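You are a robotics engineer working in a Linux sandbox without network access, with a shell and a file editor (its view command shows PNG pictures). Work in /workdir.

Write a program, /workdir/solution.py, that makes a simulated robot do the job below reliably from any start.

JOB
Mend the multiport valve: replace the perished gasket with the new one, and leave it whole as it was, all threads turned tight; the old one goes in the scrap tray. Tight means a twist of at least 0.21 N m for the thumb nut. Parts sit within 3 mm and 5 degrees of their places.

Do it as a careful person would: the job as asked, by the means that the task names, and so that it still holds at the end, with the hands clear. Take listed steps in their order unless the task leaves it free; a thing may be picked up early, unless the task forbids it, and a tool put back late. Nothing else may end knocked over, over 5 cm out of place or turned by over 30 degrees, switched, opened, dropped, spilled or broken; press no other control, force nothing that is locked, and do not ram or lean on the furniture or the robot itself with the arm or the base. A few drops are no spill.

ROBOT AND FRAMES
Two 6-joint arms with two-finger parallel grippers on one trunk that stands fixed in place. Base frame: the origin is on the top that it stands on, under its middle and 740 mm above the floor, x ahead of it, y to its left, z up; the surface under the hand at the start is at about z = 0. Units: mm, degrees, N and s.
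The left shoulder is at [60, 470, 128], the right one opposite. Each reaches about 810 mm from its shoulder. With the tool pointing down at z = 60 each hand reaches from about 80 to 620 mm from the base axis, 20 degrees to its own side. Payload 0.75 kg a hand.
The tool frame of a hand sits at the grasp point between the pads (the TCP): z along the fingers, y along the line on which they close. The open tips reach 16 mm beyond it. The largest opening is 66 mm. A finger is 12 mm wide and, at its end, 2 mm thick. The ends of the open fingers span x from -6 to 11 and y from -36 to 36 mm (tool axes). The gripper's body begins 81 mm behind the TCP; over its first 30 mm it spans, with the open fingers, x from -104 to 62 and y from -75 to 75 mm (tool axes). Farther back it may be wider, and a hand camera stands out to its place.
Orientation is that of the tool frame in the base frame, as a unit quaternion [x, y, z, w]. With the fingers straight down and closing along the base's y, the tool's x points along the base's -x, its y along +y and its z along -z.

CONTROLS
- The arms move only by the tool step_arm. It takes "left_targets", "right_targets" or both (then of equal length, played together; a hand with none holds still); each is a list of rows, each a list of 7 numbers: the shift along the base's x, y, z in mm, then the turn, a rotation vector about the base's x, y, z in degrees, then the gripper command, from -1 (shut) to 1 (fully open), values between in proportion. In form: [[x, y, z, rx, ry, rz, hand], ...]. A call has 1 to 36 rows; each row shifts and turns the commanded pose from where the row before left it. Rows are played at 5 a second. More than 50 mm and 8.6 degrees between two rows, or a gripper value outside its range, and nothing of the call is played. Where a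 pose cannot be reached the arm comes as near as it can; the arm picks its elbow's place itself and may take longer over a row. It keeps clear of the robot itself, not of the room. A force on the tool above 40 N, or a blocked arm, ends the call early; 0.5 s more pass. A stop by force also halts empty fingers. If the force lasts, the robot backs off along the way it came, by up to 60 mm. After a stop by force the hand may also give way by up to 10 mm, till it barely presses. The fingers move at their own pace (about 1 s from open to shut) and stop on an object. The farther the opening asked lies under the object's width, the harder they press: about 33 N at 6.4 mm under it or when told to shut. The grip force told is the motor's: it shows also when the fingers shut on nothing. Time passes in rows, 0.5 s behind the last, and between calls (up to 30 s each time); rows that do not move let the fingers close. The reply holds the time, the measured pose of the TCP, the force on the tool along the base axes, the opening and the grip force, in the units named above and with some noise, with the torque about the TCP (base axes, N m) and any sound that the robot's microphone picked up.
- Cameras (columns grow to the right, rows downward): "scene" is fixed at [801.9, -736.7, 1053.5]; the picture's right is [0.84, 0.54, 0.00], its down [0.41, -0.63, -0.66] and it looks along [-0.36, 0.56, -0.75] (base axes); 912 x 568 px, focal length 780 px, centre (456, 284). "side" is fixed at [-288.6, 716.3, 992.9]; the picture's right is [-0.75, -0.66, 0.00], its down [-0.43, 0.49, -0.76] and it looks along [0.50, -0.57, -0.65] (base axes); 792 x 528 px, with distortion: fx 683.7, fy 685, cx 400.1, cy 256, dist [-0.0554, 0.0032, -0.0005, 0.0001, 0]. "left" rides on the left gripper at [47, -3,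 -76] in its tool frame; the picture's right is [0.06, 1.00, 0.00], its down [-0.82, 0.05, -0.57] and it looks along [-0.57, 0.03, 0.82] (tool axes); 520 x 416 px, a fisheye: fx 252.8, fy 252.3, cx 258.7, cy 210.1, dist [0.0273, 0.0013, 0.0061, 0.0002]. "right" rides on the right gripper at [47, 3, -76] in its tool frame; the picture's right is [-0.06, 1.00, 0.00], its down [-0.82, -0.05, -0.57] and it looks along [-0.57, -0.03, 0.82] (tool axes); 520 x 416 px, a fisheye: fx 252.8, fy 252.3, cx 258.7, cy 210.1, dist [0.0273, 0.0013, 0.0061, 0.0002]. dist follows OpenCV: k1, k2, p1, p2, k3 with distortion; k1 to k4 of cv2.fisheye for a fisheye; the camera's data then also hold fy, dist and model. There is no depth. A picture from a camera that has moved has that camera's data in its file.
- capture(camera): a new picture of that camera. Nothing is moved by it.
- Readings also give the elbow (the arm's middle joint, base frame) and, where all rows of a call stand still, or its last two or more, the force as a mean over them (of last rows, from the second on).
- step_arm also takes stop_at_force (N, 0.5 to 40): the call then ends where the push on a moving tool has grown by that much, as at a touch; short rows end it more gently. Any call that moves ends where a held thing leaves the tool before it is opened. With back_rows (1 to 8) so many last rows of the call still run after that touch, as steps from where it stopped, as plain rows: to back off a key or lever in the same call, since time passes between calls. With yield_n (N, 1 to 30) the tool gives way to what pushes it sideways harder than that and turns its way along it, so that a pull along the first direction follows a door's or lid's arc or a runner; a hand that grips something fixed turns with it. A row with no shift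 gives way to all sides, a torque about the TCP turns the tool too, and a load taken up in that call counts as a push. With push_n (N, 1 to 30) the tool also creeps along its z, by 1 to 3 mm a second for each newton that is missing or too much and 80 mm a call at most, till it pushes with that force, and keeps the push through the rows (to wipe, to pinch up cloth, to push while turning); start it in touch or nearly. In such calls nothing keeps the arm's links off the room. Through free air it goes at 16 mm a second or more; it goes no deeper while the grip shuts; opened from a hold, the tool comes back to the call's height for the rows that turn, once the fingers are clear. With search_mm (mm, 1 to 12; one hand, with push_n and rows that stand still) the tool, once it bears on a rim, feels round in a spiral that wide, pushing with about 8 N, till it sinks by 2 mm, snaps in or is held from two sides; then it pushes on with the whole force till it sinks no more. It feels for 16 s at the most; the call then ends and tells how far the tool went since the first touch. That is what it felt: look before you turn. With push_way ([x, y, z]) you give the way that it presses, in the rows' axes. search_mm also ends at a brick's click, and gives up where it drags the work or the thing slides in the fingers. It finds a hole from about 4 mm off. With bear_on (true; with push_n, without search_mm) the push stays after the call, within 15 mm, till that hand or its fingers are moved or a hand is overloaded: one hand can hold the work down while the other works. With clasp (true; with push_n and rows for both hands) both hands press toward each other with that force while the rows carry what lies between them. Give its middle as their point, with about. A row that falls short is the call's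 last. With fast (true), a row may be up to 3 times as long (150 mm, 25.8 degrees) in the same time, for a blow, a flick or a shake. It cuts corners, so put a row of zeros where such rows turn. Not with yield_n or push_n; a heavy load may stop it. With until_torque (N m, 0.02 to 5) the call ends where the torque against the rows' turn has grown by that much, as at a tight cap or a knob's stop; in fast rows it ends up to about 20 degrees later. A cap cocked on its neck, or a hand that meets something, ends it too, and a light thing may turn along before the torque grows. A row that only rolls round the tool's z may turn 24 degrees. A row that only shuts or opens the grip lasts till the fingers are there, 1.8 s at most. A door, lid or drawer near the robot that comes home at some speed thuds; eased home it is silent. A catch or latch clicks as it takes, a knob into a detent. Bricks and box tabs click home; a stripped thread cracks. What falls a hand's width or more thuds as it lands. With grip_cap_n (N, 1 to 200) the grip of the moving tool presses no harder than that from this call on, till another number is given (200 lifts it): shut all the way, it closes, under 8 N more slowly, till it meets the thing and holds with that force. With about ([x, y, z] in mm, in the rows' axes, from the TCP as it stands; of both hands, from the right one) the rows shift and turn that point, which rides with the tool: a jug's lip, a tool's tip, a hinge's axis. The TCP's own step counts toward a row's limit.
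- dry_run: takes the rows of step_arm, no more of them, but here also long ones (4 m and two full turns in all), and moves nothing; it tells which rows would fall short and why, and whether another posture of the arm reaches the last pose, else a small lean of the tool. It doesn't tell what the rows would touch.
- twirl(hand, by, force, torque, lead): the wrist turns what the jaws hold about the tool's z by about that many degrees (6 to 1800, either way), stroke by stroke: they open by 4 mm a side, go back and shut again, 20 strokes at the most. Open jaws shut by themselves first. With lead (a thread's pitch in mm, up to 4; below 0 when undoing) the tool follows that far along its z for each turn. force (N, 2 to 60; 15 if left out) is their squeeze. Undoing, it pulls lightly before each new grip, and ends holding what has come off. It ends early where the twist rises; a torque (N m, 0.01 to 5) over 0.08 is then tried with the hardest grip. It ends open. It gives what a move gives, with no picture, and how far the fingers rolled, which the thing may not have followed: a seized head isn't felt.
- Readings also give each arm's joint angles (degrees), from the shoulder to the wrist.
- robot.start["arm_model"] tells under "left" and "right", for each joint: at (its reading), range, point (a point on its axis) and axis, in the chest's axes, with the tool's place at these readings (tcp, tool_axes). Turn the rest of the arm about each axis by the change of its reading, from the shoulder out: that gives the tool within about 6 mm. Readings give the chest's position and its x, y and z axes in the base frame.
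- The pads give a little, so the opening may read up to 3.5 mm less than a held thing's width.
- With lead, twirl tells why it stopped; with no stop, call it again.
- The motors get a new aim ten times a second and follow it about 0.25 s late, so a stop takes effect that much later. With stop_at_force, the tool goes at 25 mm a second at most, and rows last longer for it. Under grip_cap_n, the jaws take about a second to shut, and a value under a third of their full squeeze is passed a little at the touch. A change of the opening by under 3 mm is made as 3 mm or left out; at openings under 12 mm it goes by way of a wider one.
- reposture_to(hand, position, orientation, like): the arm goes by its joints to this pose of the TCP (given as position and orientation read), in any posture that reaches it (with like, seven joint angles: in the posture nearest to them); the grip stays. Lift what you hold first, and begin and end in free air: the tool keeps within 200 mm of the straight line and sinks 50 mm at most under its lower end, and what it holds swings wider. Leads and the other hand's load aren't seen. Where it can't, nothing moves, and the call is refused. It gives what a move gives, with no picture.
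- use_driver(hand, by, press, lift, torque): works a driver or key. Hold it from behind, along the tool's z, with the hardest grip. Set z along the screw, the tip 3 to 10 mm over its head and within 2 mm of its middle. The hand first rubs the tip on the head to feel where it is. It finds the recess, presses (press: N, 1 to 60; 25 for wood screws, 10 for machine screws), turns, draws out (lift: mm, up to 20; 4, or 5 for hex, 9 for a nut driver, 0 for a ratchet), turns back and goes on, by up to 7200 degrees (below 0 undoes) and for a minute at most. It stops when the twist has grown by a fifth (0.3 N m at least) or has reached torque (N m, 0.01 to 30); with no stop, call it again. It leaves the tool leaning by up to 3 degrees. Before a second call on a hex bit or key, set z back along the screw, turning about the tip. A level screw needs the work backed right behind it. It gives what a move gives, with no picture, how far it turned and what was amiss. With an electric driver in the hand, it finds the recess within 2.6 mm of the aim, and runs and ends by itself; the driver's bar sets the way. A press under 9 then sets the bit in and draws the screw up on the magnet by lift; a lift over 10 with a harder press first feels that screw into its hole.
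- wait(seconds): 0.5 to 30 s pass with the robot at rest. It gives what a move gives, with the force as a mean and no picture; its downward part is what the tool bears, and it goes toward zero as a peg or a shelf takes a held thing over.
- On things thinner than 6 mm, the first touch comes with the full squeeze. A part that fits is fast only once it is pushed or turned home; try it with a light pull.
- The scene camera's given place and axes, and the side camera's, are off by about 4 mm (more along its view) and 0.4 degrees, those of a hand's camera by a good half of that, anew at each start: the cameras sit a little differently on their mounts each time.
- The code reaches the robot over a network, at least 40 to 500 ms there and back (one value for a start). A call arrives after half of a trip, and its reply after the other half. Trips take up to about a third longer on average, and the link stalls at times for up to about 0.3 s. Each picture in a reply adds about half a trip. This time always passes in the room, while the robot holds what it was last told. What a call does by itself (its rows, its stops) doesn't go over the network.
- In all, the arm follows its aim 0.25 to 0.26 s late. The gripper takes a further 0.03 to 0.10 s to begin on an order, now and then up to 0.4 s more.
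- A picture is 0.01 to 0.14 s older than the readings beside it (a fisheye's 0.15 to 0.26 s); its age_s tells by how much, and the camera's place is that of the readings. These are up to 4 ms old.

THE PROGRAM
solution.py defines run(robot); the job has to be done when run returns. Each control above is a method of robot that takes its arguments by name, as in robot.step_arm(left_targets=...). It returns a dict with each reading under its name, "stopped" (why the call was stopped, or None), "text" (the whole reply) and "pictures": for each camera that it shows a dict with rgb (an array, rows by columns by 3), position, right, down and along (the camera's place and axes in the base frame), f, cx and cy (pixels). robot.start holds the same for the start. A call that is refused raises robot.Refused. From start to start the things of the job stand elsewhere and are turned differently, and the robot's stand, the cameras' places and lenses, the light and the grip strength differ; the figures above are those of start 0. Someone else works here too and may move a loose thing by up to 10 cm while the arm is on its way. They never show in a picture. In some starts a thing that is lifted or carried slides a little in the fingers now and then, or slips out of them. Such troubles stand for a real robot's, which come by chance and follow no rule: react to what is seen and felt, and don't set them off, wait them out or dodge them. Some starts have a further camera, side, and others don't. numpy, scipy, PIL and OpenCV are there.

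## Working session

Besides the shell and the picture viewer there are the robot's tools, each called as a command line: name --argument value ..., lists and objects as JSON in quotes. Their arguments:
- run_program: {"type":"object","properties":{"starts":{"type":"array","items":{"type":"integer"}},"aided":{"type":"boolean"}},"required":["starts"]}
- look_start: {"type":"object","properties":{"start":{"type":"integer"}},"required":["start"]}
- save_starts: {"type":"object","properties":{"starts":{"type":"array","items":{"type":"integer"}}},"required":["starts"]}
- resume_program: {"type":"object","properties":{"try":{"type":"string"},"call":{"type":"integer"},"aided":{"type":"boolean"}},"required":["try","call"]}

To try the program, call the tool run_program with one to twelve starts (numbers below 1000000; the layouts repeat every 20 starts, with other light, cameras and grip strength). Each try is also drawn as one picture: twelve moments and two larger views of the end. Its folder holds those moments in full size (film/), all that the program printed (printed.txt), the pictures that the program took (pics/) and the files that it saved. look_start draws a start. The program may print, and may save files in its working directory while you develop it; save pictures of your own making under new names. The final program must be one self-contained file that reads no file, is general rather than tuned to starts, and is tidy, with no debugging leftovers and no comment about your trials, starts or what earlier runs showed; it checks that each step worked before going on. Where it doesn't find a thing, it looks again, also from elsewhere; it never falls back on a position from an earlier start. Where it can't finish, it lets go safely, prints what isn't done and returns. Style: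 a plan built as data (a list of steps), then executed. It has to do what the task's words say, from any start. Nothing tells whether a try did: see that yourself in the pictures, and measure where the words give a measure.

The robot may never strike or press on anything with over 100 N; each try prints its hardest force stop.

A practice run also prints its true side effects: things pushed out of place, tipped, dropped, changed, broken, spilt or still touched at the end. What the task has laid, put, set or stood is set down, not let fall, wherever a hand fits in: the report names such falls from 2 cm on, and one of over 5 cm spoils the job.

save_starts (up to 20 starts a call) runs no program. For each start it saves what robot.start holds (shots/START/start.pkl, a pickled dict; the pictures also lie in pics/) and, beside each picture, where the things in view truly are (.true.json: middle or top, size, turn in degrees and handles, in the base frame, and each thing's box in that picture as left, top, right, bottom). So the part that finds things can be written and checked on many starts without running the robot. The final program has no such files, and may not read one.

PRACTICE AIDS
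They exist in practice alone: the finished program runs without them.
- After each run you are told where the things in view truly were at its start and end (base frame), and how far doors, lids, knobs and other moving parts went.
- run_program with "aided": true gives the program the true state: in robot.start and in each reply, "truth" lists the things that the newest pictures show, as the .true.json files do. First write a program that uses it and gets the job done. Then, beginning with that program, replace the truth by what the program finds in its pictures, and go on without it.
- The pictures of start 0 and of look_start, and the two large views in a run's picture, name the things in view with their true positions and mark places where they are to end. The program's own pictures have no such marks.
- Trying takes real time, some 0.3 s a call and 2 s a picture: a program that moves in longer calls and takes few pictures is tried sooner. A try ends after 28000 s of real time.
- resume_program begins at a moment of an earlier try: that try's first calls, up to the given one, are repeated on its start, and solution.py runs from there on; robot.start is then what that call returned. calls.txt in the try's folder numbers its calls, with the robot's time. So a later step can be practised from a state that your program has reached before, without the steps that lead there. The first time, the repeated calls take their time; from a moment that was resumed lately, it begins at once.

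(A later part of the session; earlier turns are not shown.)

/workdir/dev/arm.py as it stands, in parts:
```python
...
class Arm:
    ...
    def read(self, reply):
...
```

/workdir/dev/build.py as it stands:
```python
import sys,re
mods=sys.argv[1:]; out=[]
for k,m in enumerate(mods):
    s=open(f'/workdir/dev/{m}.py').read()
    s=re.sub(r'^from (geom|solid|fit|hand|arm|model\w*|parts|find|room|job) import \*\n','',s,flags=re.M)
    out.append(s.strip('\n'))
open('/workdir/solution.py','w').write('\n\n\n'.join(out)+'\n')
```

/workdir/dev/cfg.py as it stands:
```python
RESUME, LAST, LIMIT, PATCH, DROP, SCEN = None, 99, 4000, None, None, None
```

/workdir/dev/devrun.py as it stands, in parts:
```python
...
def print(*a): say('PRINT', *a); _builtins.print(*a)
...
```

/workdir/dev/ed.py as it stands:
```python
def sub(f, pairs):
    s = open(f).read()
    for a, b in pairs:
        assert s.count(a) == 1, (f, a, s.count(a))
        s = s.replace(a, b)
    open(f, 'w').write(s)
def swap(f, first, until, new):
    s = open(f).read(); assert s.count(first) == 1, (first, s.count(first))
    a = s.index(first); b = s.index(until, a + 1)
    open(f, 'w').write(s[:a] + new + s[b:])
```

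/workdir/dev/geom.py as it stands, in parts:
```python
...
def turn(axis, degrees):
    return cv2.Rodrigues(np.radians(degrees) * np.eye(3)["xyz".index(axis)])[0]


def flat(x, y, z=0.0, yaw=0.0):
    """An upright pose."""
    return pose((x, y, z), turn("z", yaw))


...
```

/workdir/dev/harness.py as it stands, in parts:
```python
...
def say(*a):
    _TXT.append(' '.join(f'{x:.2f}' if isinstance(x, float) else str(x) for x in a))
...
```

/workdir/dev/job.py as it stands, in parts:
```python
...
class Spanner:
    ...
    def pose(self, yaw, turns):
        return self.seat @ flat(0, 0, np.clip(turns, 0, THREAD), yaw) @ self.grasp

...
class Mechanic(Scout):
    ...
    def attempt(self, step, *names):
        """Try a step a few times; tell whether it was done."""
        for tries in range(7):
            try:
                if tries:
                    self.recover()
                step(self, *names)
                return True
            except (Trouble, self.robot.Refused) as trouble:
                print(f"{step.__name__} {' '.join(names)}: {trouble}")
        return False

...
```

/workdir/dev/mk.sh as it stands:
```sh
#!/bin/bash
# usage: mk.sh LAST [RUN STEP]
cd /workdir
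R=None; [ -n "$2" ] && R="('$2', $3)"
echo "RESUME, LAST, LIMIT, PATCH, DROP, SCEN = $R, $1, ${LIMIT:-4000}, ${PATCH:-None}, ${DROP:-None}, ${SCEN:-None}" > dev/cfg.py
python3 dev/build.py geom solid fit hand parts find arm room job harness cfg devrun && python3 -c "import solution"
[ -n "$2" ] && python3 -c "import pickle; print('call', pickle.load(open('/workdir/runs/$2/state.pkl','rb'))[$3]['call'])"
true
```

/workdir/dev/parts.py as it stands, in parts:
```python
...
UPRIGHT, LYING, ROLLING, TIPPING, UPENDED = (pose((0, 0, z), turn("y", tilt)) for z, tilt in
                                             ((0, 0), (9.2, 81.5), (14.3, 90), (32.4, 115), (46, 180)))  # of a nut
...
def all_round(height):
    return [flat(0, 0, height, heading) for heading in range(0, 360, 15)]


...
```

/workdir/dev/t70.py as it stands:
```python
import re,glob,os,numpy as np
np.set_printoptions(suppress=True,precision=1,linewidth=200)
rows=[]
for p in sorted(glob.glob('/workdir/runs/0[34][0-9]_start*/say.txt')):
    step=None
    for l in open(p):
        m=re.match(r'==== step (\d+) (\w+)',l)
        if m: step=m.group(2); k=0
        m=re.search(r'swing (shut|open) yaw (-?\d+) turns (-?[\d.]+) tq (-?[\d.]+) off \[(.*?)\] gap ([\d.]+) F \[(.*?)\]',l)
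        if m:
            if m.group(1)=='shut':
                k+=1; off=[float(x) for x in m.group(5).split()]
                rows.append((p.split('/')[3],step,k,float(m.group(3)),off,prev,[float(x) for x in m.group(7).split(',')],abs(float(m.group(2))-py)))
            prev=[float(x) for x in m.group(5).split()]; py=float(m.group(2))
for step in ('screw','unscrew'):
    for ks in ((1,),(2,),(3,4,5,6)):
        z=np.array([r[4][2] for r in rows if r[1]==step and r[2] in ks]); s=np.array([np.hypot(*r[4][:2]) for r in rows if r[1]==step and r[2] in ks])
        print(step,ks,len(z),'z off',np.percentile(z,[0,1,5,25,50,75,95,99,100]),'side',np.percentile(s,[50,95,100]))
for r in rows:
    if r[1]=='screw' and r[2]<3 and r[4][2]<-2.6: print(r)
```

```bash
cd /workdir; for d in runs/03[6-9]_start* runs/04[0-6]_start*; do f=$d/say.txt; [ -f $f ] || f=$d/printed.txt; if grep -q "Not done" $f; then echo "$(basename $d): $(grep -v 'Not done' $f | grep -E '^PRINT|^[a-z_]+ [a-z0-9 ]*: ' | cut -c1-90 | uniq | tail -3 | sed 's/PRINT //' | tr '\n' '|')"; fi; done; echo; grep -h "slipped\|lost nut\|not seen in" runs/03[7-9]_start*/{say,printed}.txt runs/046_start*/say.txt 2>/dev/null | sed 's/PRINT //; s/nut [123]/nut/g' | sort | uniq -c
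```

```text
038_start0: fit_in rotor: injected|fit_in cover: injected|fit_in cover: no grasp takes the cover to its place|
038_start1: park rotor: stopped in row 10 (left hand): the held thing left the tool; the command|scrap old gasket: injected|scrap old gasket: no grasp takes the old gasket to its place|
038_start11: scrap old gasket: injected|scrap old gasket: the fingers missed the old gasket|scrap old gasket: the old gasket does not stay in sight|
038_start13: park nut 3: injected|park cover: injected|park cover: the cover is not to be found|
038_start15: park rotor: injected|scrap old gasket: injected|scrap old gasket: the old gasket is not to be found|
038_start18: park cover: injected|park cover: the cover is not to be found|
038_start2: park cover: injected|park cover: the cover is not to be found|
038_start3: park lever: injected|park nut 2: no grasp takes the nut 2 to its place|
038_start4: park cover: injected|park cover: the cover is not to be found|
038_start6: park cover: injected|scrap old gasket: injected|scrap old gasket: the old gasket is not to be found|
038_start7: fit_in rotor: injected|fit_in cover: injected|fit_in cover: no grasp takes the cover to its place|
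038_start9: scrap old gasket: the fingers missed the old gasket|scrap old gasket: injected|scrap old gasket: the old gasket is not to be found|
039_start101: fit_in rotor: stopped in row 9 (left hand): the held thing left the tool; the commanded po|fit_in rotor: the rotor does not stay in sight|
039_start102: park nut 2: no grasp takes the nut 2 to its place|
041_start76: fit_in cover: injected|fit_in cover: the fingers missed the cover|fit_in cover: no grasp takes the cover to its place|
041_start78: park cover: injected|park cover: the fingers missed the cover|
041_start80: park lever: injected|park lever: no grasp takes the lever to its place|
041_start82: fit_in nut 3: injected|fit_in lever: injected|fit_in lever: the fingers missed the lever|
041_start84: park cover: injected|scrap old gasket: injected|scrap old gasket: no grasp takes the old gasket to its place|
041_start85: fit_in lever: the lever has swung in the fingers|fit_in lever: the lever does not go in|fit_in lever: the lever has swung in the fingers|
041_start86: fit_in lever: the lever does not go in|fit_in lever: injected|fit_in lever: no grasp takes the lever to its place|
045_start76: fit_in cover: there is no place to lay the cover down|recover : there is no place to lay the cover down|unload : there is no place to lay the cover down|
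046_start114: screw nut 2: the fingers have lost nut 2|screw nut 2: nut 2 is not on its stud|screw nut 2: no grasp takes the nut 2 to its place|

      1 screw nut: the fingers have lost nut
```

```bash
cd /workdir
dev/mk.sh 99; cat dev/devrun.py | sed -n 42,120p
```

```text
        if 'left_position' in robot.start: a.read(robot.start)
    m.room = Room(m.arms); m.parts = m.room.parts; m.body = m.parts['body']
    m.room.floor.bare, m.room.floor.paper = (x.astype(np.float32) for x in d['floor'])
    for n, pd in d['parts'].items(): m.parts[n].__dict__.update(pd)
    for a in m.arms: a.load = m.parts[a.load] if a.load else None
    m.busy = next((a for a in m.arms if a.side == d['busy']), None)
    return m
def print(*a): say('PRINT', *a); _builtins.print(*a)
BASE = 0
_RNG = np.random.default_rng(); _travel = Mechanic.travel; _DROPPED = set(); _STEP = [0]
def _dropping(self, arm, q):
    if not (DROP and arm.load and _STEP[0] not in _DROPPED and _RNG.random() < DROP.get(arm.load.name.rstrip(' 123'), 0)):
        return _travel(self, arm, q)
    _DROPPED.add(_STEP[0]); path = self.room.route(arm, q); k = int(_RNG.integers(1, len(path) + 1))
    aim = arm.command(arm.q + arm.lag); rows = []
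    for j, p in enumerate(path[:k + 3] + path[-1:] * max(0, k + 3 - len(path))):
        new = arm.command(p); step = gap_between(aim, new); aim = new; n = int(max(norm(step[:3]) / 49, norm(step[3:]) / 8.5)) + 1
        rows += [[*map(float, step / n), -1.0 if j < k else (arm.load.kind.width + 9) / 33 - 1]] * n
    for j in range(0, len(rows), 36): arm.read(arm.robot.step_arm(**{arm.side + '_targets': rows[j:j + 36]}))
    arm.lag = np.zeros(6); arm.grip(0.0)
    say(_n(), 'INJECT', arm.load.name, k, len(path), (arm.T @ arm.hold)[:3, 3], 'gap', arm.gap)
    raise Trouble('injected')
Mechanic.travel = _dropping
def _tumble(m, name):
    part = m.parts[name]
    if name == 'cover':
        arm, goal = m.carry(part, partial(m.room.spots, part, pose((0, 0, 68), turn('y', -98))))
        arm.move(raised(goal, 25) @ inv(arm.hold)); arm.grip(OPEN); arm.move(arm.T @ pose((0, 0, -40)))
    else:
        arm, goal = m.carry(part, partial(m.room.spots, part, part.kind.rests[0]))
        arm.move(arm.T @ pose(R=turn('x', _RNG.uniform(-25, 25)))); arm.grip(part.kind.opening)
    part.T, part.state, arm.load = goal, 'lost', None
    arm.rise(60)
def _scenario(m, name, count):
    part = m.parts[name]
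    for k in range(count):
        say(f'---- tumble {k} {_n()}')
        if not m.attempt(_tumble, name): break
        m.look(m.busy); before = truth_of(part).split(' err')[0]; n = _ROBOT.n
        ok = m.attempt(Mechanic.park, name)
        print('CYCLE', before, '->', ok, truth_of(part).split(' err')[0], _ROBOT.n - n, 'calls')
        if not ok: break
def run(robot):
    global _ROBOT, BASE, RESUME
    if isinstance(RESUME, dict): RESUME = RESUME[min(RESUME, key=lambda t: abs(t - robot.start['time_s']))]
    watchdog(LIMIT); robot = _ROBOT = Spy(robot); states, first, t0 = {}, 0, _time.time()
    try:
        if RESUME:
            states = _pickle.load(open(f'/workdir/runs/{RESUME[0]}/state.pkl', 'rb')); first = RESUME[1]
            BASE = states[first]['call']; m = _thaw(robot, states[first]); states = {k: v for k, v in states.items() if isinstance(k, int) and k <= first}
            if PATCH:
                BASE = PATCH[0]; d = _pickle.load(open(f'/workdir/runs/{RESUME[0]}/state.pkl', 'rb'))['views'][PATCH[1]]
                for n, (T, s) in d['parts'].items(): m.parts[n].T, m.parts[n].state = T, s
                a = m.busy = next(a for a in m.arms if a.side == d['side'])
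                a.load = m.parts[d['load']]; a.hold = inv(d['T']) @ a.load.T; a.grasp = inv(a.hold); a.opening = a.told = 0.0; a.lag = np.zeros(6)
                m.recover()
        else: m = Mechanic(robot)
        for k in range(first, min((LAST if LAST >= 0 else first) + 1, len(PLAN))):
            states[k] = dict(_freeze(m), call=robot.n + BASE); step = PLAN[k]; _STEP[0] = k
            say(f'==== step {k} {step[0].__name__} {step[1:]} {_n()} real {_time.time() - t0:.0f} cpu {_time.process_time():.0f}')
            if not m.attempt(*step):
                m.give_up(); print('Not done from step', k); break
            if k == 0: say('V', m.body.T[:3, 3], yaw_of(m.body.T), 'leaflet', m.parts['leaflet'].state, m.room.floor.score, yaw_of(m.parts['leaflet'].T), truth_of(m.parts['leaflet']), [a.error for a in m.arms])
        else:
            for sc in SCEN or (): _scenario(m, *sc)
            states[k + 1] = dict(_freeze(m), call=robot.n + BASE); print('reached the end', _n(), f'real {_time.time() - t0:.0f}')
    except BaseException:
        say(_tb.format_exc()); _builtins.print('CRASH')
    finally:
        _signal.alarm(0); states['end'] = dict(_freeze(m), call=robot.n + BASE); states['views'] = _VIEWS; dump(robot, states)
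```

run_program --starts '[124,125,126,127,128,129,130,131,132,133,134,135]' --aided true

```text
start 124: the program ran to its end; ended at 1776 s after 632 calls; force stops 0; side effects: none; picture: runs/047_start124/film.png
truly, at the start (base frame, mm): new gasket middle [188.0, 271.0, 16.0], turned -81.0 degrees; valve cover middle [208.0, 0.0, 100.0], turned -90.0 degrees; thumb nut middle [274.0, 0.0, 104.0], turned -90.0 degrees; thumb nut middle [155.0, 76.0, 104.0], turned -90.0 degrees; thumb nut middle [154.0, -76.0, 104.0], turned -90.0 degrees; selector lever middle [164.0, 0.0, 139.0], turned -90.0 degrees; valve scrap top [169.0, -233.0, 4.0], turned -129.0 degrees; leaflet middle [516.0, 87.0, 133.0], turned -108.0 degrees; packing card middle [188.0, 271.0, 6.0], turned -91.0 degrees; scrap tray middle [169.0, -233.0, 16.0], turned -129.0 degrees
truly, at the end (base frame, mm): new gasket middle [191.0, 0.0, 73.0], turned -90.0 degrees; valve rotor middle [190.0, 0.0, 110.0], turned -90.0 degrees; valve cover middle [207.0, 0.0, 100.0], turned -90.0 degrees; thumb nut middle [274.0, 0.0, 104.0], turned -138.0 degrees; thumb nut middle [155.0, 76.0, 104.0], turned 164.0 degrees; thumb nut middle [154.0, -76.0, 104.0], turned -146.0 degrees; selector lever middle [164.0, 0.0, 139.0], turned -90.0 degrees; perished gasket middle [169.0, -231.0, 8.0], turned -105.0 degrees; valve scrap top [170.0, -232.0, 4.0], turned -129.0 degrees; packing card middle [189.0, 271.0, 6.0], turned -91.0 degrees; scrap tray middle [170.0, -232.0, 16.0], turned -129.0 degrees
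reached the end #632 t=1776 real 921

start 125: the program ran to its end; ended at 1900 s after 697 calls; force stops 0; side effects: none; picture: runs/047_start125/film.png
truly, at the start (base frame, mm): new gasket middle [173.0, 269.0, 16.0], turned -66.0 degrees; valve cover middle [158.0, 50.0, 100.0], turned -90.0 degrees; thumb nut middle [224.0, 50.0, 104.0], turned -90.0 degrees; thumb nut middle [105.0, 126.0, 104.0], turned -90.0 degrees; thumb nut middle [105.0, -26.0, 104.0], turned -90.0 degrees; selector lever middle [114.0, 50.0, 139.0], turned -90.0 degrees; valve scrap top [176.0, -177.0, 4.0], turned -101.0 degrees; packing card middle [173.0, 269.0, 6.0], turned -76.0 degrees; scrap tray middle [176.0, -177.0, 16.0], turned -101.0 degrees
truly, at the end (base frame, mm): new gasket middle [140.0, 51.0, 73.0], turned -90.0 degrees; valve cover middle [158.0, 50.0, 100.0], turned -90.0 degrees; thumb nut middle [224.0, 50.0, 104.0], turned -126.0 degrees; thumb nut middle [105.0, 126.0, 104.0], turned 77.0 degrees; thumb nut middle [105.0, -26.0, 104.0], turned 172.0 degrees; selector lever middle [115.0, 51.0, 139.0], turned -91.0 degrees; perished gasket middle [177.0, -176.0, 8.0], turned -30.0 degrees; valve scrap top [177.0, -175.0, 4.0], turned -101.0 degrees; packing card middle [175.0, 269.0, 6.0], turned -76.0 degrees; scrap tray middle [177.0, -175.0, 16.0], turned -101.0 degrees
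reached the end #697 t=1900 real 979

start 126: the program ran to its end; ended at 1729 s after 656 calls; force stops 0; side effects: none; picture: runs/047_start126/film.png
truly, at the start (base frame, mm): new gasket middle [330.0, 341.0, 16.0], turned -100.0 degrees; valve cover middle [258.0, 50.0, 100.0], turned -90.0 degrees; thumb nut middle [324.0, 50.0, 104.0], turned -90.0 degrees; thumb nut middle [205.0, 126.0, 104.0], turned -90.0 degrees; thumb nut middle [205.0, -26.0, 104.0], turned -90.0 degrees; selector lever middle [214.0, 50.0, 139.0], turned -90.0 degrees; valve scrap top [200.0, -208.0, 4.0], turned -123.0 degrees; packing card middle [330.0, 341.0, 6.0], turned -110.0 degrees; scrap tray middle [200.0, -208.0, 16.0], turned -123.0 degrees; leaflet middle [572.0, -4.0, 133.0], turned -91.0 degrees
truly, at the end (base frame, mm): new gasket middle [241.0, 50.0, 73.0], turned -90.0 degrees; valve cover middle [258.0, 49.0, 100.0], turned -90.0 degrees; thumb nut middle [324.0, 50.0, 104.0], turned -152.0 degrees; thumb nut middle [205.0, 126.0, 104.0], turned -155.0 degrees; thumb nut middle [204.0, -26.0, 104.0], turned -142.0 degrees; selector lever middle [214.0, 49.0, 139.0], turned -90.0 degrees; perished gasket middle [200.0, -207.0, 8.0], turned -60.0 degrees; valve scrap top [202.0, -205.0, 4.0], turned -123.0 degrees; packing card middle [330.0, 341.0, 6.0], turned -110.0 degrees; scrap tray middle [202.0, -205.0, 16.0], turned -123.0 degrees
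reached the end #656 t=1729 real 895

start 127: the program ran to its end; ended at 1789 s after 631 calls; force stops 0; side effects: none; picture: runs/047_start127/film.png
truly, at the start (base frame, mm): new gasket middle [352.0, 239.0, 16.0], turned -65.0 degrees; valve cover middle [308.0, 0.0, 100.0], turned -90.0 degrees; thumb nut middle [374.0, 0.0, 104.0], turned -90.0 degrees; thumb nut middle [255.0, 76.0, 104.0], turned -90.0 degrees; thumb nut middle [254.0, -76.0, 104.0], turned -90.0 degrees; selector lever middle [264.0, 0.0, 139.0], turned -90.0 degrees; valve scrap top [303.0, -261.0, 4.0], turned -80.0 degrees; scrap tray middle [303.0, -261.0, 16.0], turned -80.0 degrees; packing card middle [352.0, 239.0, 6.0], turned -75.0 degrees; leaflet middle [603.0, 103.0, 133.0], turned -83.0 degrees
truly, at the end (base frame, mm): new gasket middle [290.0, 1.0, 73.0], turned -90.0 degrees; valve rotor middle [290.0, 0.0, 110.0], turned -90.0 degrees; valve cover middle [309.0, 0.0, 100.0], turned -90.0 degrees; thumb nut middle [374.0, 0.0, 104.0], turned -90.0 degrees; thumb nut middle [255.0, 76.0, 104.0], turned -128.0 degrees; thumb nut middle [254.0, -76.0, 104.0], turned -120.0 degrees; selector lever middle [264.0, 0.0, 139.0], turned -89.0 degrees; perished gasket middle [303.0, -262.0, 8.0], turned -90.0 degrees; valve scrap top [305.0, -260.0, 4.0], turned -80.0 degrees; scrap tray middle [305.0, -260.0, 16.0], turned -80.0 degrees; packing card middle [352.0, 240.0, 6.0], turned -74.0 degrees
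reached the end #631 t=1789 real 908

start 128: the program ran to its end; ended at 56 s after 26 calls; force stops 0; side effects: none; picture: runs/047_start128/film.png
truly, at the start (base frame, mm): new gasket middle [182.0, 247.0, 16.0], turned -64.0 degrees; valve cover middle [158.0, 50.0, 100.0], turned -90.0 degrees; thumb nut middle [224.0, 50.0, 104.0], turned -90.0 degrees; thumb nut middle [105.0, 126.0, 104.0], turned -90.0 degrees; thumb nut middle [105.0, -26.0, 104.0], turned -90.0 degrees; selector lever middle [114.0, 50.0, 139.0], turned -90.0 degrees; valve scrap top [209.0, -268.0, 4.0], turned -115.0 degrees; leaflet middle [444.0, 165.0, 133.0], turned -93.0 degrees; packing card middle [182.0, 247.0, 6.0], turned -74.0 degrees; scrap tray middle [209.0, -268.0, 16.0], turned -115.0 degrees
truly, at the end (base frame, mm): new gasket middle [182.0, 247.0, 16.0], turned -64.0 degrees; valve cover middle [158.0, 50.0, 100.0], turned -90.0 degrees; thumb nut middle [224.0, 50.0, 104.0], turned -90.0 degrees; thumb nut middle [105.0, 126.0, 104.0], turned -90.0 degrees; thumb nut middle [105.0, -26.0, 104.0], turned -90.0 degrees; selector lever middle [114.0, 50.0, 139.0], turned -90.0 degrees; valve scrap top [209.0, -268.0, 4.0], turned -115.0 degrees; scrap tray middle [209.0, -268.0, 16.0], turned -115.0 degrees; packing card middle [182.0, 247.0, 6.0], turned -74.0 degrees; leaflet middle [444.0, 165.0, 133.0], turned -93.0 degrees
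CRASH

start 129: the program ran to its end; ended at 58 s after 26 calls; force stops 0; side effects: none; picture: runs/047_start129/film.png
truly, at the start (base frame, mm): new gasket middle [209.0, 221.0, 16.0], turned -93.0 degrees; valve cover middle [158.0, 50.0, 100.0], turned -90.0 degrees; thumb nut middle [224.0, 50.0, 104.0], turned -90.0 degrees; thumb nut middle [105.0, 126.0, 104.0], turned -90.0 degrees; thumb nut middle [105.0, -26.0, 104.0], turned -90.0 degrees; selector lever middle [114.0, 50.0, 139.0], turned -90.0 degrees; valve scrap top [167.0, -203.0, 4.0], turned -62.0 degrees; leaflet middle [474.0, 114.0, 133.0], turned -75.0 degrees; packing card middle [209.0, 221.0, 6.0], turned -103.0 degrees; scrap tray middle [167.0, -203.0, 16.0], turned -62.0 degrees
truly, at the end (base frame, mm): new gasket middle [209.0, 221.0, 16.0], turned -93.0 degrees; valve cover middle [158.0, 50.0, 100.0], turned -90.0 degrees; thumb nut middle [224.0, 50.0, 104.0], turned -90.0 degrees; thumb nut middle [105.0, 126.0, 104.0], turned -90.0 degrees; thumb nut middle [105.0, -26.0, 104.0], turned -90.0 degrees; selector lever middle [114.0, 50.0, 139.0], turned -90.0 degrees; valve scrap top [167.0, -203.0, 4.0], turned -62.0 degrees; scrap tray middle [167.0, -203.0, 16.0], turned -62.0 degrees; packing card middle [209.0, 221.0, 6.0], turned -103.0 degrees
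CRASH

start 130: the program ran to its end; ended at 1822 s after 637 calls; force stops 0; side effects: none; picture: runs/047_start130/film.png
truly, at the start (base frame, mm): new gasket middle [248.0, 274.0, 16.0], turned -75.0 degrees; valve cover middle [308.0, 0.0, 100.0], turned -90.0 degrees; thumb nut middle [374.0, 0.0, 104.0], turned -90.0 degrees; thumb nut middle [255.0, 76.0, 104.0], turned -90.0 degrees; thumb nut middle [254.0, -76.0, 104.0], turned -90.0 degrees; selector lever middle [264.0, 0.0, 139.0], turned -90.0 degrees; valve scrap top [287.0, -323.0, 4.0], turned -84.0 degrees; packing card middle [248.0, 274.0, 6.0], turned -85.0 degrees; scrap tray middle [287.0, -323.0, 16.0], turned -84.0 degrees; leaflet middle [596.0, -3.0, 133.0], turned -94.0 degrees
truly, at the end (base frame, mm): new gasket middle [289.0, 0.0, 73.0], turned -90.0 degrees; valve rotor middle [290.0, 0.0, 110.0], turned -89.0 degrees; valve cover middle [307.0, 0.0, 100.0], turned -90.0 degrees; thumb nut middle [374.0, 0.0, 104.0], turned -133.0 degrees; thumb nut middle [255.0, 76.0, 104.0], turned -138.0 degrees; thumb nut middle [254.0, -76.0, 104.0], turned -136.0 degrees; selector lever middle [264.0, 0.0, 139.0], turned -90.0 degrees; perished gasket middle [285.0, -325.0, 8.0], turned -90.0 degrees; valve scrap top [287.0, -322.0, 4.0], turned -84.0 degrees; scrap tray middle [287.0, -322.0, 16.0], turned -84.0 degrees; packing card middle [248.0, 274.0, 6.0], turned -86.0 degrees
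reached the end #637 t=1822 real 913

start 131: the program ran to its end; ended at 1625 s after 638 calls; force stops 0; side effects: none; picture: runs/047_start131/film.png
truly, at the start (base frame, mm): new gasket middle [277.0, 148.0, 16.0], turned -50.0 degrees; valve cover middle [308.0, -50.0, 100.0], turned -90.0 degrees; thumb nut middle [374.0, -50.0, 104.0], turned -90.0 degrees; thumb nut middle [255.0, 26.0, 104.0], turned -90.0 degrees; thumb nut middle [254.0, -126.0, 104.0], turned -90.0 degrees; selector lever middle [264.0, -50.0, 139.0], turned -90.0 degrees; valve scrap top [407.0, -218.0, 4.0], turned -58.0 degrees; packing card middle [277.0, 148.0, 6.0], turned -60.0 degrees; scrap tray middle [407.0, -218.0, 16.0], turned -58.0 degrees; leaflet middle [642.0, 0.0, 133.0], turned -93.0 degrees
truly, at the end (base frame, mm): new gasket middle [290.0, -50.0, 73.0], turned -18.0 degrees; valve rotor middle [291.0, -50.0, 110.0], turned -90.0 degrees; valve cover middle [309.0, -50.0, 100.0], turned -90.0 degrees; thumb nut middle [374.0, -50.0, 104.0], turned -133.0 degrees; thumb nut middle [255.0, 26.0, 104.0], turned -146.0 degrees; thumb nut middle [254.0, -126.0, 104.0], turned -120.0 degrees; selector lever middle [265.0, -51.0, 139.0], turned -88.0 degrees; perished gasket middle [407.0, -219.0, 8.0], turned -91.0 degrees; valve scrap top [408.0, -218.0, 4.0], turned -58.0 degrees; scrap tray middle [408.0, -218.0, 16.0], turned -58.0 degrees; packing card middle [278.0, 148.0, 6.0], turned -61.0 degrees
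reached the end #638 t=1625 real 883

start 132: the program ran to its end; ended at 1767 s after 662 calls; force stops 0; side effects: none; picture: runs/047_start132/film.png
truly, at the start (base frame, mm): new gasket middle [218.0, 253.0, 16.0], turned -75.0 degrees; valve cover middle [208.0, 0.0, 100.0], turned -90.0 degrees; thumb nut middle [274.0, 0.0, 104.0], turned -90.0 degrees; thumb nut middle [155.0, 76.0, 104.0], turned -90.0 degrees; thumb nut middle [154.0, -76.0, 104.0], turned -90.0 degrees; selector lever middle [164.0, 0.0, 139.0], turned -90.0 degrees; valve scrap top [198.0, -307.0, 4.0], turned -113.0 degrees; packing card middle [218.0, 253.0, 6.0], turned -85.0 degrees; scrap tray middle [198.0, -307.0, 16.0], turned -113.0 degrees; leaflet middle [538.0, 10.0, 133.0], turned -77.0 degrees
truly, at the end (base frame, mm): new gasket middle [190.0, -1.0, 73.0], turned -91.0 degrees; valve rotor middle [189.0, 0.0, 110.0], turned -90.0 degrees; valve cover middle [208.0, -1.0, 100.0], turned -90.0 degrees; thumb nut middle [274.0, 0.0, 104.0], turned -136.0 degrees; thumb nut middle [155.0, 76.0, 104.0], turned 81.0 degrees; thumb nut middle [154.0, -76.0, 104.0], turned -36.0 degrees; selector lever middle [164.0, 0.0, 139.0], turned -90.0 degrees; perished gasket middle [197.0, -306.0, 8.0], turned -120.0 degrees; valve scrap top [199.0, -306.0, 4.0], turned -113.0 degrees; scrap tray middle [199.0, -306.0, 16.0], turned -113.0 degrees; packing card middle [218.0, 253.0, 6.0], turned -85.0 degrees
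reached the end #662 t=1767 real 950

start 133: the program ran to its end; ended at 1717 s after 647 calls; force stops 0; side effects: none; picture: runs/047_start133/film.png
truly, at the start (base frame, mm): new gasket middle [260.0, 120.0, 16.0], turned -61.0 degrees; valve cover middle [258.0, -50.0, 100.0], turned -90.0 degrees; thumb nut middle [324.0, -50.0, 104.0], turned -90.0 degrees; thumb nut middle [205.0, 26.0, 104.0], turned -90.0 degrees; thumb nut middle [204.0, -126.0, 104.0], turned -90.0 degrees; selector lever middle [214.0, -50.0, 139.0], turned -90.0 degrees; valve scrap top [276.0, -277.0, 4.0], turned -128.0 degrees; packing card middle [260.0, 120.0, 6.0], turned -71.0 degrees; scrap tray middle [276.0, -277.0, 16.0], turned -128.0 degrees; leaflet middle [568.0, 47.0, 133.0], turned -91.0 degrees
truly, at the end (base frame, mm): new gasket middle [240.0, -51.0, 73.0], turned -91.0 degrees; valve rotor middle [240.0, -50.0, 110.0], turned -90.0 degrees; valve cover middle [259.0, -49.0, 100.0], turned -90.0 degrees; thumb nut middle [324.0, -50.0, 104.0], turned -139.0 degrees; thumb nut middle [205.0, 26.0, 104.0], turned -142.0 degrees; thumb nut middle [204.0, -126.0, 104.0], turned -133.0 degrees; selector lever middle [215.0, -50.0, 139.0], turned -90.0 degrees; perished gasket middle [275.0, -278.0, 8.0], turned -90.0 degrees; valve scrap top [277.0, -276.0, 4.0], turned -128.0 degrees; scrap tray middle [277.0, -276.0, 16.0], turned -128.0 degrees
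scrap old gasket: stopped in row 2 (right hand): the held thing left the tool; the commanded pose is now the measured one
fit_in rotor: stopped in row 7 (left hand): the held thing left the tool; the commanded pose is now the measured one
reached the end #647 t=1717 real 906

start 134: the program ran to its end; ended at 1861 s after 645 calls; force stops 0; side effects: none; picture: runs/047_start134/film.png
truly, at the start (base frame, mm): new gasket middle [203.0, 236.0, 16.0], turned -105.0 degrees; valve cover middle [258.0, -50.0, 100.0], turned -90.0 degrees; thumb nut middle [324.0, -50.0, 104.0], turned -90.0 degrees; thumb nut middle [205.0, 26.0, 104.0], turned -90.0 degrees; thumb nut middle [204.0, -126.0, 104.0], turned -90.0 degrees; selector lever middle [214.0, -50.0, 139.0], turned -90.0 degrees; valve scrap top [251.0, -262.0, 4.0], turned -77.0 degrees; scrap tray middle [251.0, -262.0, 16.0], turned -77.0 degrees; leaflet middle [536.0, 39.0, 133.0], turned -98.0 degrees; packing card middle [203.0, 236.0, 6.0], turned -115.0 degrees
truly, at the end (base frame, mm): new gasket middle [240.0, -49.0, 73.0], turned -90.0 degrees; valve rotor middle [240.0, -50.0, 110.0], turned -90.0 degrees; valve cover middle [258.0, -51.0, 100.0], turned -90.0 degrees; thumb nut middle [324.0, -50.0, 104.0], turned -149.0 degrees; thumb nut middle [205.0, 26.0, 104.0], turned -160.0 degrees; thumb nut middle [204.0, -126.0, 104.0], turned -165.0 degrees; selector lever middle [214.0, -50.0, 139.0], turned -90.0 degrees; perished gasket middle [250.0, -260.0, 8.0], turned -120.0 degrees; valve scrap top [252.0, -261.0, 4.0], turned -77.0 degrees; scrap tray middle [252.0, -261.0, 16.0], turned -77.0 degrees; packing card middle [203.0, 236.0, 6.0], turned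 -115.0 degrees
reached the end #645 t=1860 real 961

start 135: the program ran to its end; ended at 1787 s after 644 calls; force stops 0; side effects: none; picture: runs/047_start135/film.png
truly, at the start (base frame, mm): new gasket middle [228.0, 228.0, 16.0], turned -78.0 degrees; valve cover middle [208.0, -50.0, 100.0], turned -90.0 degrees; thumb nut middle [274.0, -50.0, 104.0], turned -90.0 degrees; thumb nut middle [155.0, 26.0, 104.0], turned -90.0 degrees; thumb nut middle [154.0, -126.0, 104.0], turned -90.0 degrees; selector lever middle [164.0, -50.0, 139.0], turned -90.0 degrees; valve scrap top [259.0, -288.0, 4.0], turned -101.0 degrees; scrap tray middle [259.0, -288.0, 16.0], turned -101.0 degrees; packing card middle [228.0, 228.0, 6.0], turned -88.0 degrees; leaflet middle [542.0, 12.0, 133.0], turned -78.0 degrees
truly, at the end (base frame, mm): new gasket middle [190.0, -51.0, 73.0], turned -91.0 degrees; valve rotor middle [190.0, -50.0, 110.0], turned -89.0 degrees; valve cover middle [208.0, -50.0, 100.0], turned -91.0 degrees; thumb nut middle [274.0, -50.0, 104.0], turned -122.0 degrees; thumb nut middle [155.0, 26.0, 104.0], turned 125.0 degrees; thumb nut middle [154.0, -126.0, 104.0], turned 158.0 degrees; selector lever middle [164.0, -50.0, 139.0], turned -90.0 degrees; perished gasket middle [260.0, -288.0, 8.0], turned -120.0 degrees; valve scrap top [260.0, -288.0, 4.0], turned -101.0 degrees; scrap tray middle [260.0, -288.0, 16.0], turned -101.0 degrees; packing card middle [228.0, 228.0, 6.0], turned -88.0 degrees
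reached the end #644 t=1787 real 929
```

```bash
cd /workdir; tail -5 runs/047_start128/say.txt | cut -c1-200; grep -n "class View" -A22 dev/geom.py; sed -i 's/0\[34\]\[0-9\]_start/047_start/' dev/t70.py; python3 dev/t70.py; grep -h "^labels" runs/047_start*/say.txt | sort | uniq -c | sort -k3,3n | head -30
```

```text
  File "solution.py", line 1428, in look
    covariance = view.covariance
                 ^^^^^^^^^^^^^^^
AttributeError: 'View' object has no attribute 'covariance'

73:class View:
74-    """A picture and its camera; T is the camera's pose in the base frame."""
75-
76-    def __init__(self, picture):
77-        self.rgb = picture["rgb"].astype(np.float32)
78-        self.height, self.width = self.rgb.shape[:2]
79-        axes = np.array([picture["right"], picture["down"], picture["along"]], float).T
80-        self.T = pose(picture["position"], Rotation.from_matrix(axes).as_matrix())
81-        self.focal = np.array([picture["f"], picture.get("fy", picture["f"])], float)
82-        self.centre = np.array([picture["cx"], picture["cy"]], float) - 0.5
83-        self.fisheye = picture.get("model") == "fisheye"
84-        self.dist = np.array(picture.get("dist", np.zeros(5)), float)
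85-        self.clear = np.ones((self.height, self.width), np.uint8)
86-        self.likeness = None
87-
88-    def _bend(self, r):
89-        """The lens's factor at an angle (fisheye) or a tangent (other lenses)."""
90-        k, r2 = self.dist, r * r
91-        if self.fisheye:
92-            return 1 + r2 * (k[0] + r2 * (k[1] + r2 * (k[2] + r2 * k[3])))
93-        return 1 + r2 * (k[0] + r2 * (k[1] + r2 * k[4]))
94-
95-    def pixels(self, q):
screw (1,) 30 z off [-3.1 -3.  -2.9 -1.6  0.3  1.4  3.8  4.8  5.1] side [0.4 1.8 2.1]
screw (2,) 30 z off [-2.8 -2.8 -2.2 -0.7  0.5  1.7  3.   3.4  3.6] side [0.9 1.6 1.9]
screw (3, 4, 5, 6) 120 z off [-3.9 -3.4 -2.7 -0.8  0.1  1.2  2.6  3.5  4. ] side [0.6 2.  3.1]
unscrew (1,) 30 z off [-3.  -2.7 -1.8 -0.9  0.5  1.3  2.2  2.2  2.2] side [0.9 1.9 2.4]
unscrew (2,) 30 z off [-3.5 -3.3 -2.4 -0.9 -0.2  1.3  2.4  3.5  4. ] side [0.7 2.  3.3]
unscrew (3, 4, 5, 6) 120 z off [-2.9 -2.8 -2.6 -1.3 -0.2  0.4  1.6  2.8  4. ] side [0.6 1.5 1.9]
('047_start125', 'screw', 1, 5.72, [-0.3, 0.1, -2.8, 0.3, -0.2, 0.0], [-0.0, 0.5, -2.7, 0.3, 0.1, -0.0], [-2.3, 9.3, 7.8], 100.0)
('047_start127', 'screw', 2, 5.22, [-0.0, -0.3, -2.8, -0.2, 0.2, -0.0], [0.3, -0.5, -2.7, -0.3, -0.1, 0.0], [-6.9, -13.5, 0.5], 140.0)
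('047_start130', 'screw', 2, 4.17, [-0.7, 0.6, -2.7, 0.4, 0.3, 0.0], [-1.0, -0.3, 5.2, -0.6, -0.0, 0.0], [0.4, -1.0, 10.3], 329.0)
('047_start131', 'screw', 1, 5.08, [0.3, -0.1, -2.9, 0.5, 0.3, 0.0], [-2.2, 1.2, 2.6, 0.2, 0.2, -0.0], [2.9, -5.2, 12.5], 330.0)
('047_start134', 'screw', 1, 5.09, [-0.1, -0.3, -3.1, -0.2, 0.2, 0.0], [1.3, 0.9, 4.3, 0.5, -0.3, -0.0], [1.7, 3.6, 12.3], 330.0)
      1 labels -5 0.84 0.86 -4.27
```

```bash
cd /workdir/dev; python3 - <<'E'
from ed import *
sub('geom.py',[('        self.likeness = None\n','        self.likeness, self.covariance = None, None\n')])
sub('job.py',[('''            except (Trouble, self.robot.Refused) as trouble:
''','''            except Exception as trouble:
                isinstance(trouble, (Trouble, self.robot.Refused)) or say("EXC", __import__("traceback").format_exc())  # DEV
''')])
E
python3 - <<'E'
import re
s=open('/workdir/dev/t71.py').read()
s=re.sub(r"ALT=\{.*?\}\n","""ENDS=[flat(0,0,23,h)@pose(R=turn('x',s)) for h in range(0,360,15) for s in (90,-90)]
ALT={'knob34':replace(N,opening=34.0),
     'shaft':replace(N,grips=all_round(17),width=11.8,opening=22.0,pad=8,stages=(LYING,)),
     'ends':replace(N,grips=ENDS,width=46,opening=56.0,pad=8,stages=(LYING,),lean=70.0),
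     'knobends':replace(N,grips=[flat(0,0,38.6,h)@pose((0,0,0),turn('x',s))@pose((0,0,7)) for h in range(0,360,15) for s in (90,-90)],width=14.7,opening=24.0,pad=11,stages=(LYING,),lean=70.0)}
""",s,flags=re.S)
open('/workdir/dev/t71.py','w').write(s)
E
time OMP_NUM_THREADS=1 python3 t71.py
```

```text
70 95 16 [19. 25. 12.  0.  0.] 31.25
95 115 26 [31. 35. 15. 23.  0.] 53.84615384615385
115 135 42 [50. 57. 48. 36.  0.] 73.80952380952381
135 150 36 [81. 81. 75. 64.  0.] 83.33333333333334
real	5m48.345s
user	11m7.145s
sys	0m3.780s
```

```bash
cd /workdir; python3 - <<'E'
import glob,re,os
n=0
for p in sorted(glob.glob('runs/0[234][0-9]_start*/say.txt')):
    L=open(p).read().split('\n'); n+=sum(1 for l in L if l.startswith('==== step'))
    V=next((l for l in L if l.startswith('V ')),'')[:18]
    for i,l in enumerate(L):
        if l.startswith('PRINT') and ('left the tool' in l or 'slipped out' in l):
            sp=next((x for x in L[i:i+60] if ' spot ' in x and 'true' in x),'')
            m=re.search(r'true (\[.*?\]) y\S+ (t\d+)',sp)
            nxt=[x[6:70] for x in L[i+1:i+200] if x.startswith(('PRINT','====')) ][:1]
            print(p.split('/')[1].replace('_start',':'),l[6:].split(':')[0],re.search(r'row \d+|$',l).group(0),V,m and m.groups(),'' if not nxt or 'step' in nxt[0][:6] else nxt[0])
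print(n/24,'runs')
E
```

```text
022:0 park cover row 6 V [293.2   1.1   0 None park cover: the cover is not to be found
026:15 fit_in cover row 7 V [197.2 -49.1   0 ('[416, 387, 25]', 't0') tep 14 fit_in ('nut 1',) #420 t=1050 real 654 cpu 34
037:48 scrap old gasket row 6 V [145.2  54.    0 ('[140, 50, 73]', 't0') tep 11 fit_in ('new gasket',) #338 t=1018 real 705 cpu 47
037:49 park cover row 34 V [133.8  49.9   0 ('[444, 484, 25]', 't0') tep 9 park ('rotor',) #296 t=874 real 626 cpu 40
038:1 park rotor row 10 V [136.1  47.1   0 ('[142, 42, 117]', 't9') tep 10 scrap ('old gasket',) #399 t=991 real 839 cpu 67
038:15 park cover row 19 V [197.7 -48.    0 ('[208, -50, 100]', 't0') park cover: injected
040:74 park lever row 18 V [247.4 -47.3   0 ('[396, -352, 9]', 't4') tep 2 unscrew ('nut 1',) #74 t=159 real 132 cpu 13
041:81 fit_in cover row 7 V [136.2  48.8   0 ('[509, 436, 25]', 't0') tep 14 fit_in ('nut 1',) #458 t=1228 real 785 cpu 70
041:86 fit_in cover row 10 V [245.8  54.4   0 ('[559, 386, 25]', 't0') fit_in cover: injected
042:15 park lever row 7 V [197.7 -48.5   0 ('[441, -343, 10]', 't179') CYCLE true [442, -345, 10] y-135 t179 -> True true [433, -359, 1
043:21 park lever row 9 V [137.1  47.6   0 ('[291, 332, 10]', 't7') CYCLE true [297, 451, 12] y130 t90 -> True true [276, 447, 9] y0
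043:21 _tumble cover row 8 V [137.1  47.6   0 ('[469, 445, 25]', 't0') _tumble cover: stopped in row 11 (left hand): the held thing lef
043:21 _tumble cover row 11 V [137.1  47.6   0 ('[472, 439, 25]', 't0') _tumble cover: the cover cannot be taken to its place
043:21 _tumble cover row 17 V [137.1  47.6   0 ('[470, 432, 25]', 't0') 
043:22 _tumble cover row 7 V [145.7  -0.8   0 ('[484, 368, 25]', 't0') _tumble cover: the cover cannot be taken to its place
043:22 _tumble cover row 11 V [145.7  -0.8   0 None 
043:27 _tumble cover row 9 V [298.   6.   0.] ('[550, -349, 25]', 't0') 
043:35 park cover row 19 V [194.3 -48.    0 ('[227, -72, 114]', 't35') CYCLE true [411, -338, 12] y109 t90 -> True true [403, -329, 9] 
046:114 fit_in rotor row 7 V [246.2 -52.1   0 ('[325, -526, 33]', 't0') tep 13 fit_in ('cover',) #366 t=978 real 639 cpu 75
046:116 scrap old gasket row 4 V [238.6 -52.5   0 ('[241, -50, 73]', 't0') tep 11 fit_in ('new gasket',) #285 t=830 real 518 cpu 59
046:123 fit_in rotor row 8 V [248.6   2.9   0 ('[324, -501, 33]', 't0') tep 13 fit_in ('cover',) #356 t=962 real 645 cpu 82
047:133 scrap old gasket row 2 V [246.  -52.7   0 ('[239, -49, 73]', 't0') tep 11 fit_in ('new gasket',) #286 t=822 real 464 cpu 57
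047:133 fit_in rotor row 7 V [246.  -52.7   0 ('[138, 251, 33]', 't0') tep 13 fit_in ('cover',) #370 t=965 real 559 cpu 76
81.45833333333333 runs
```

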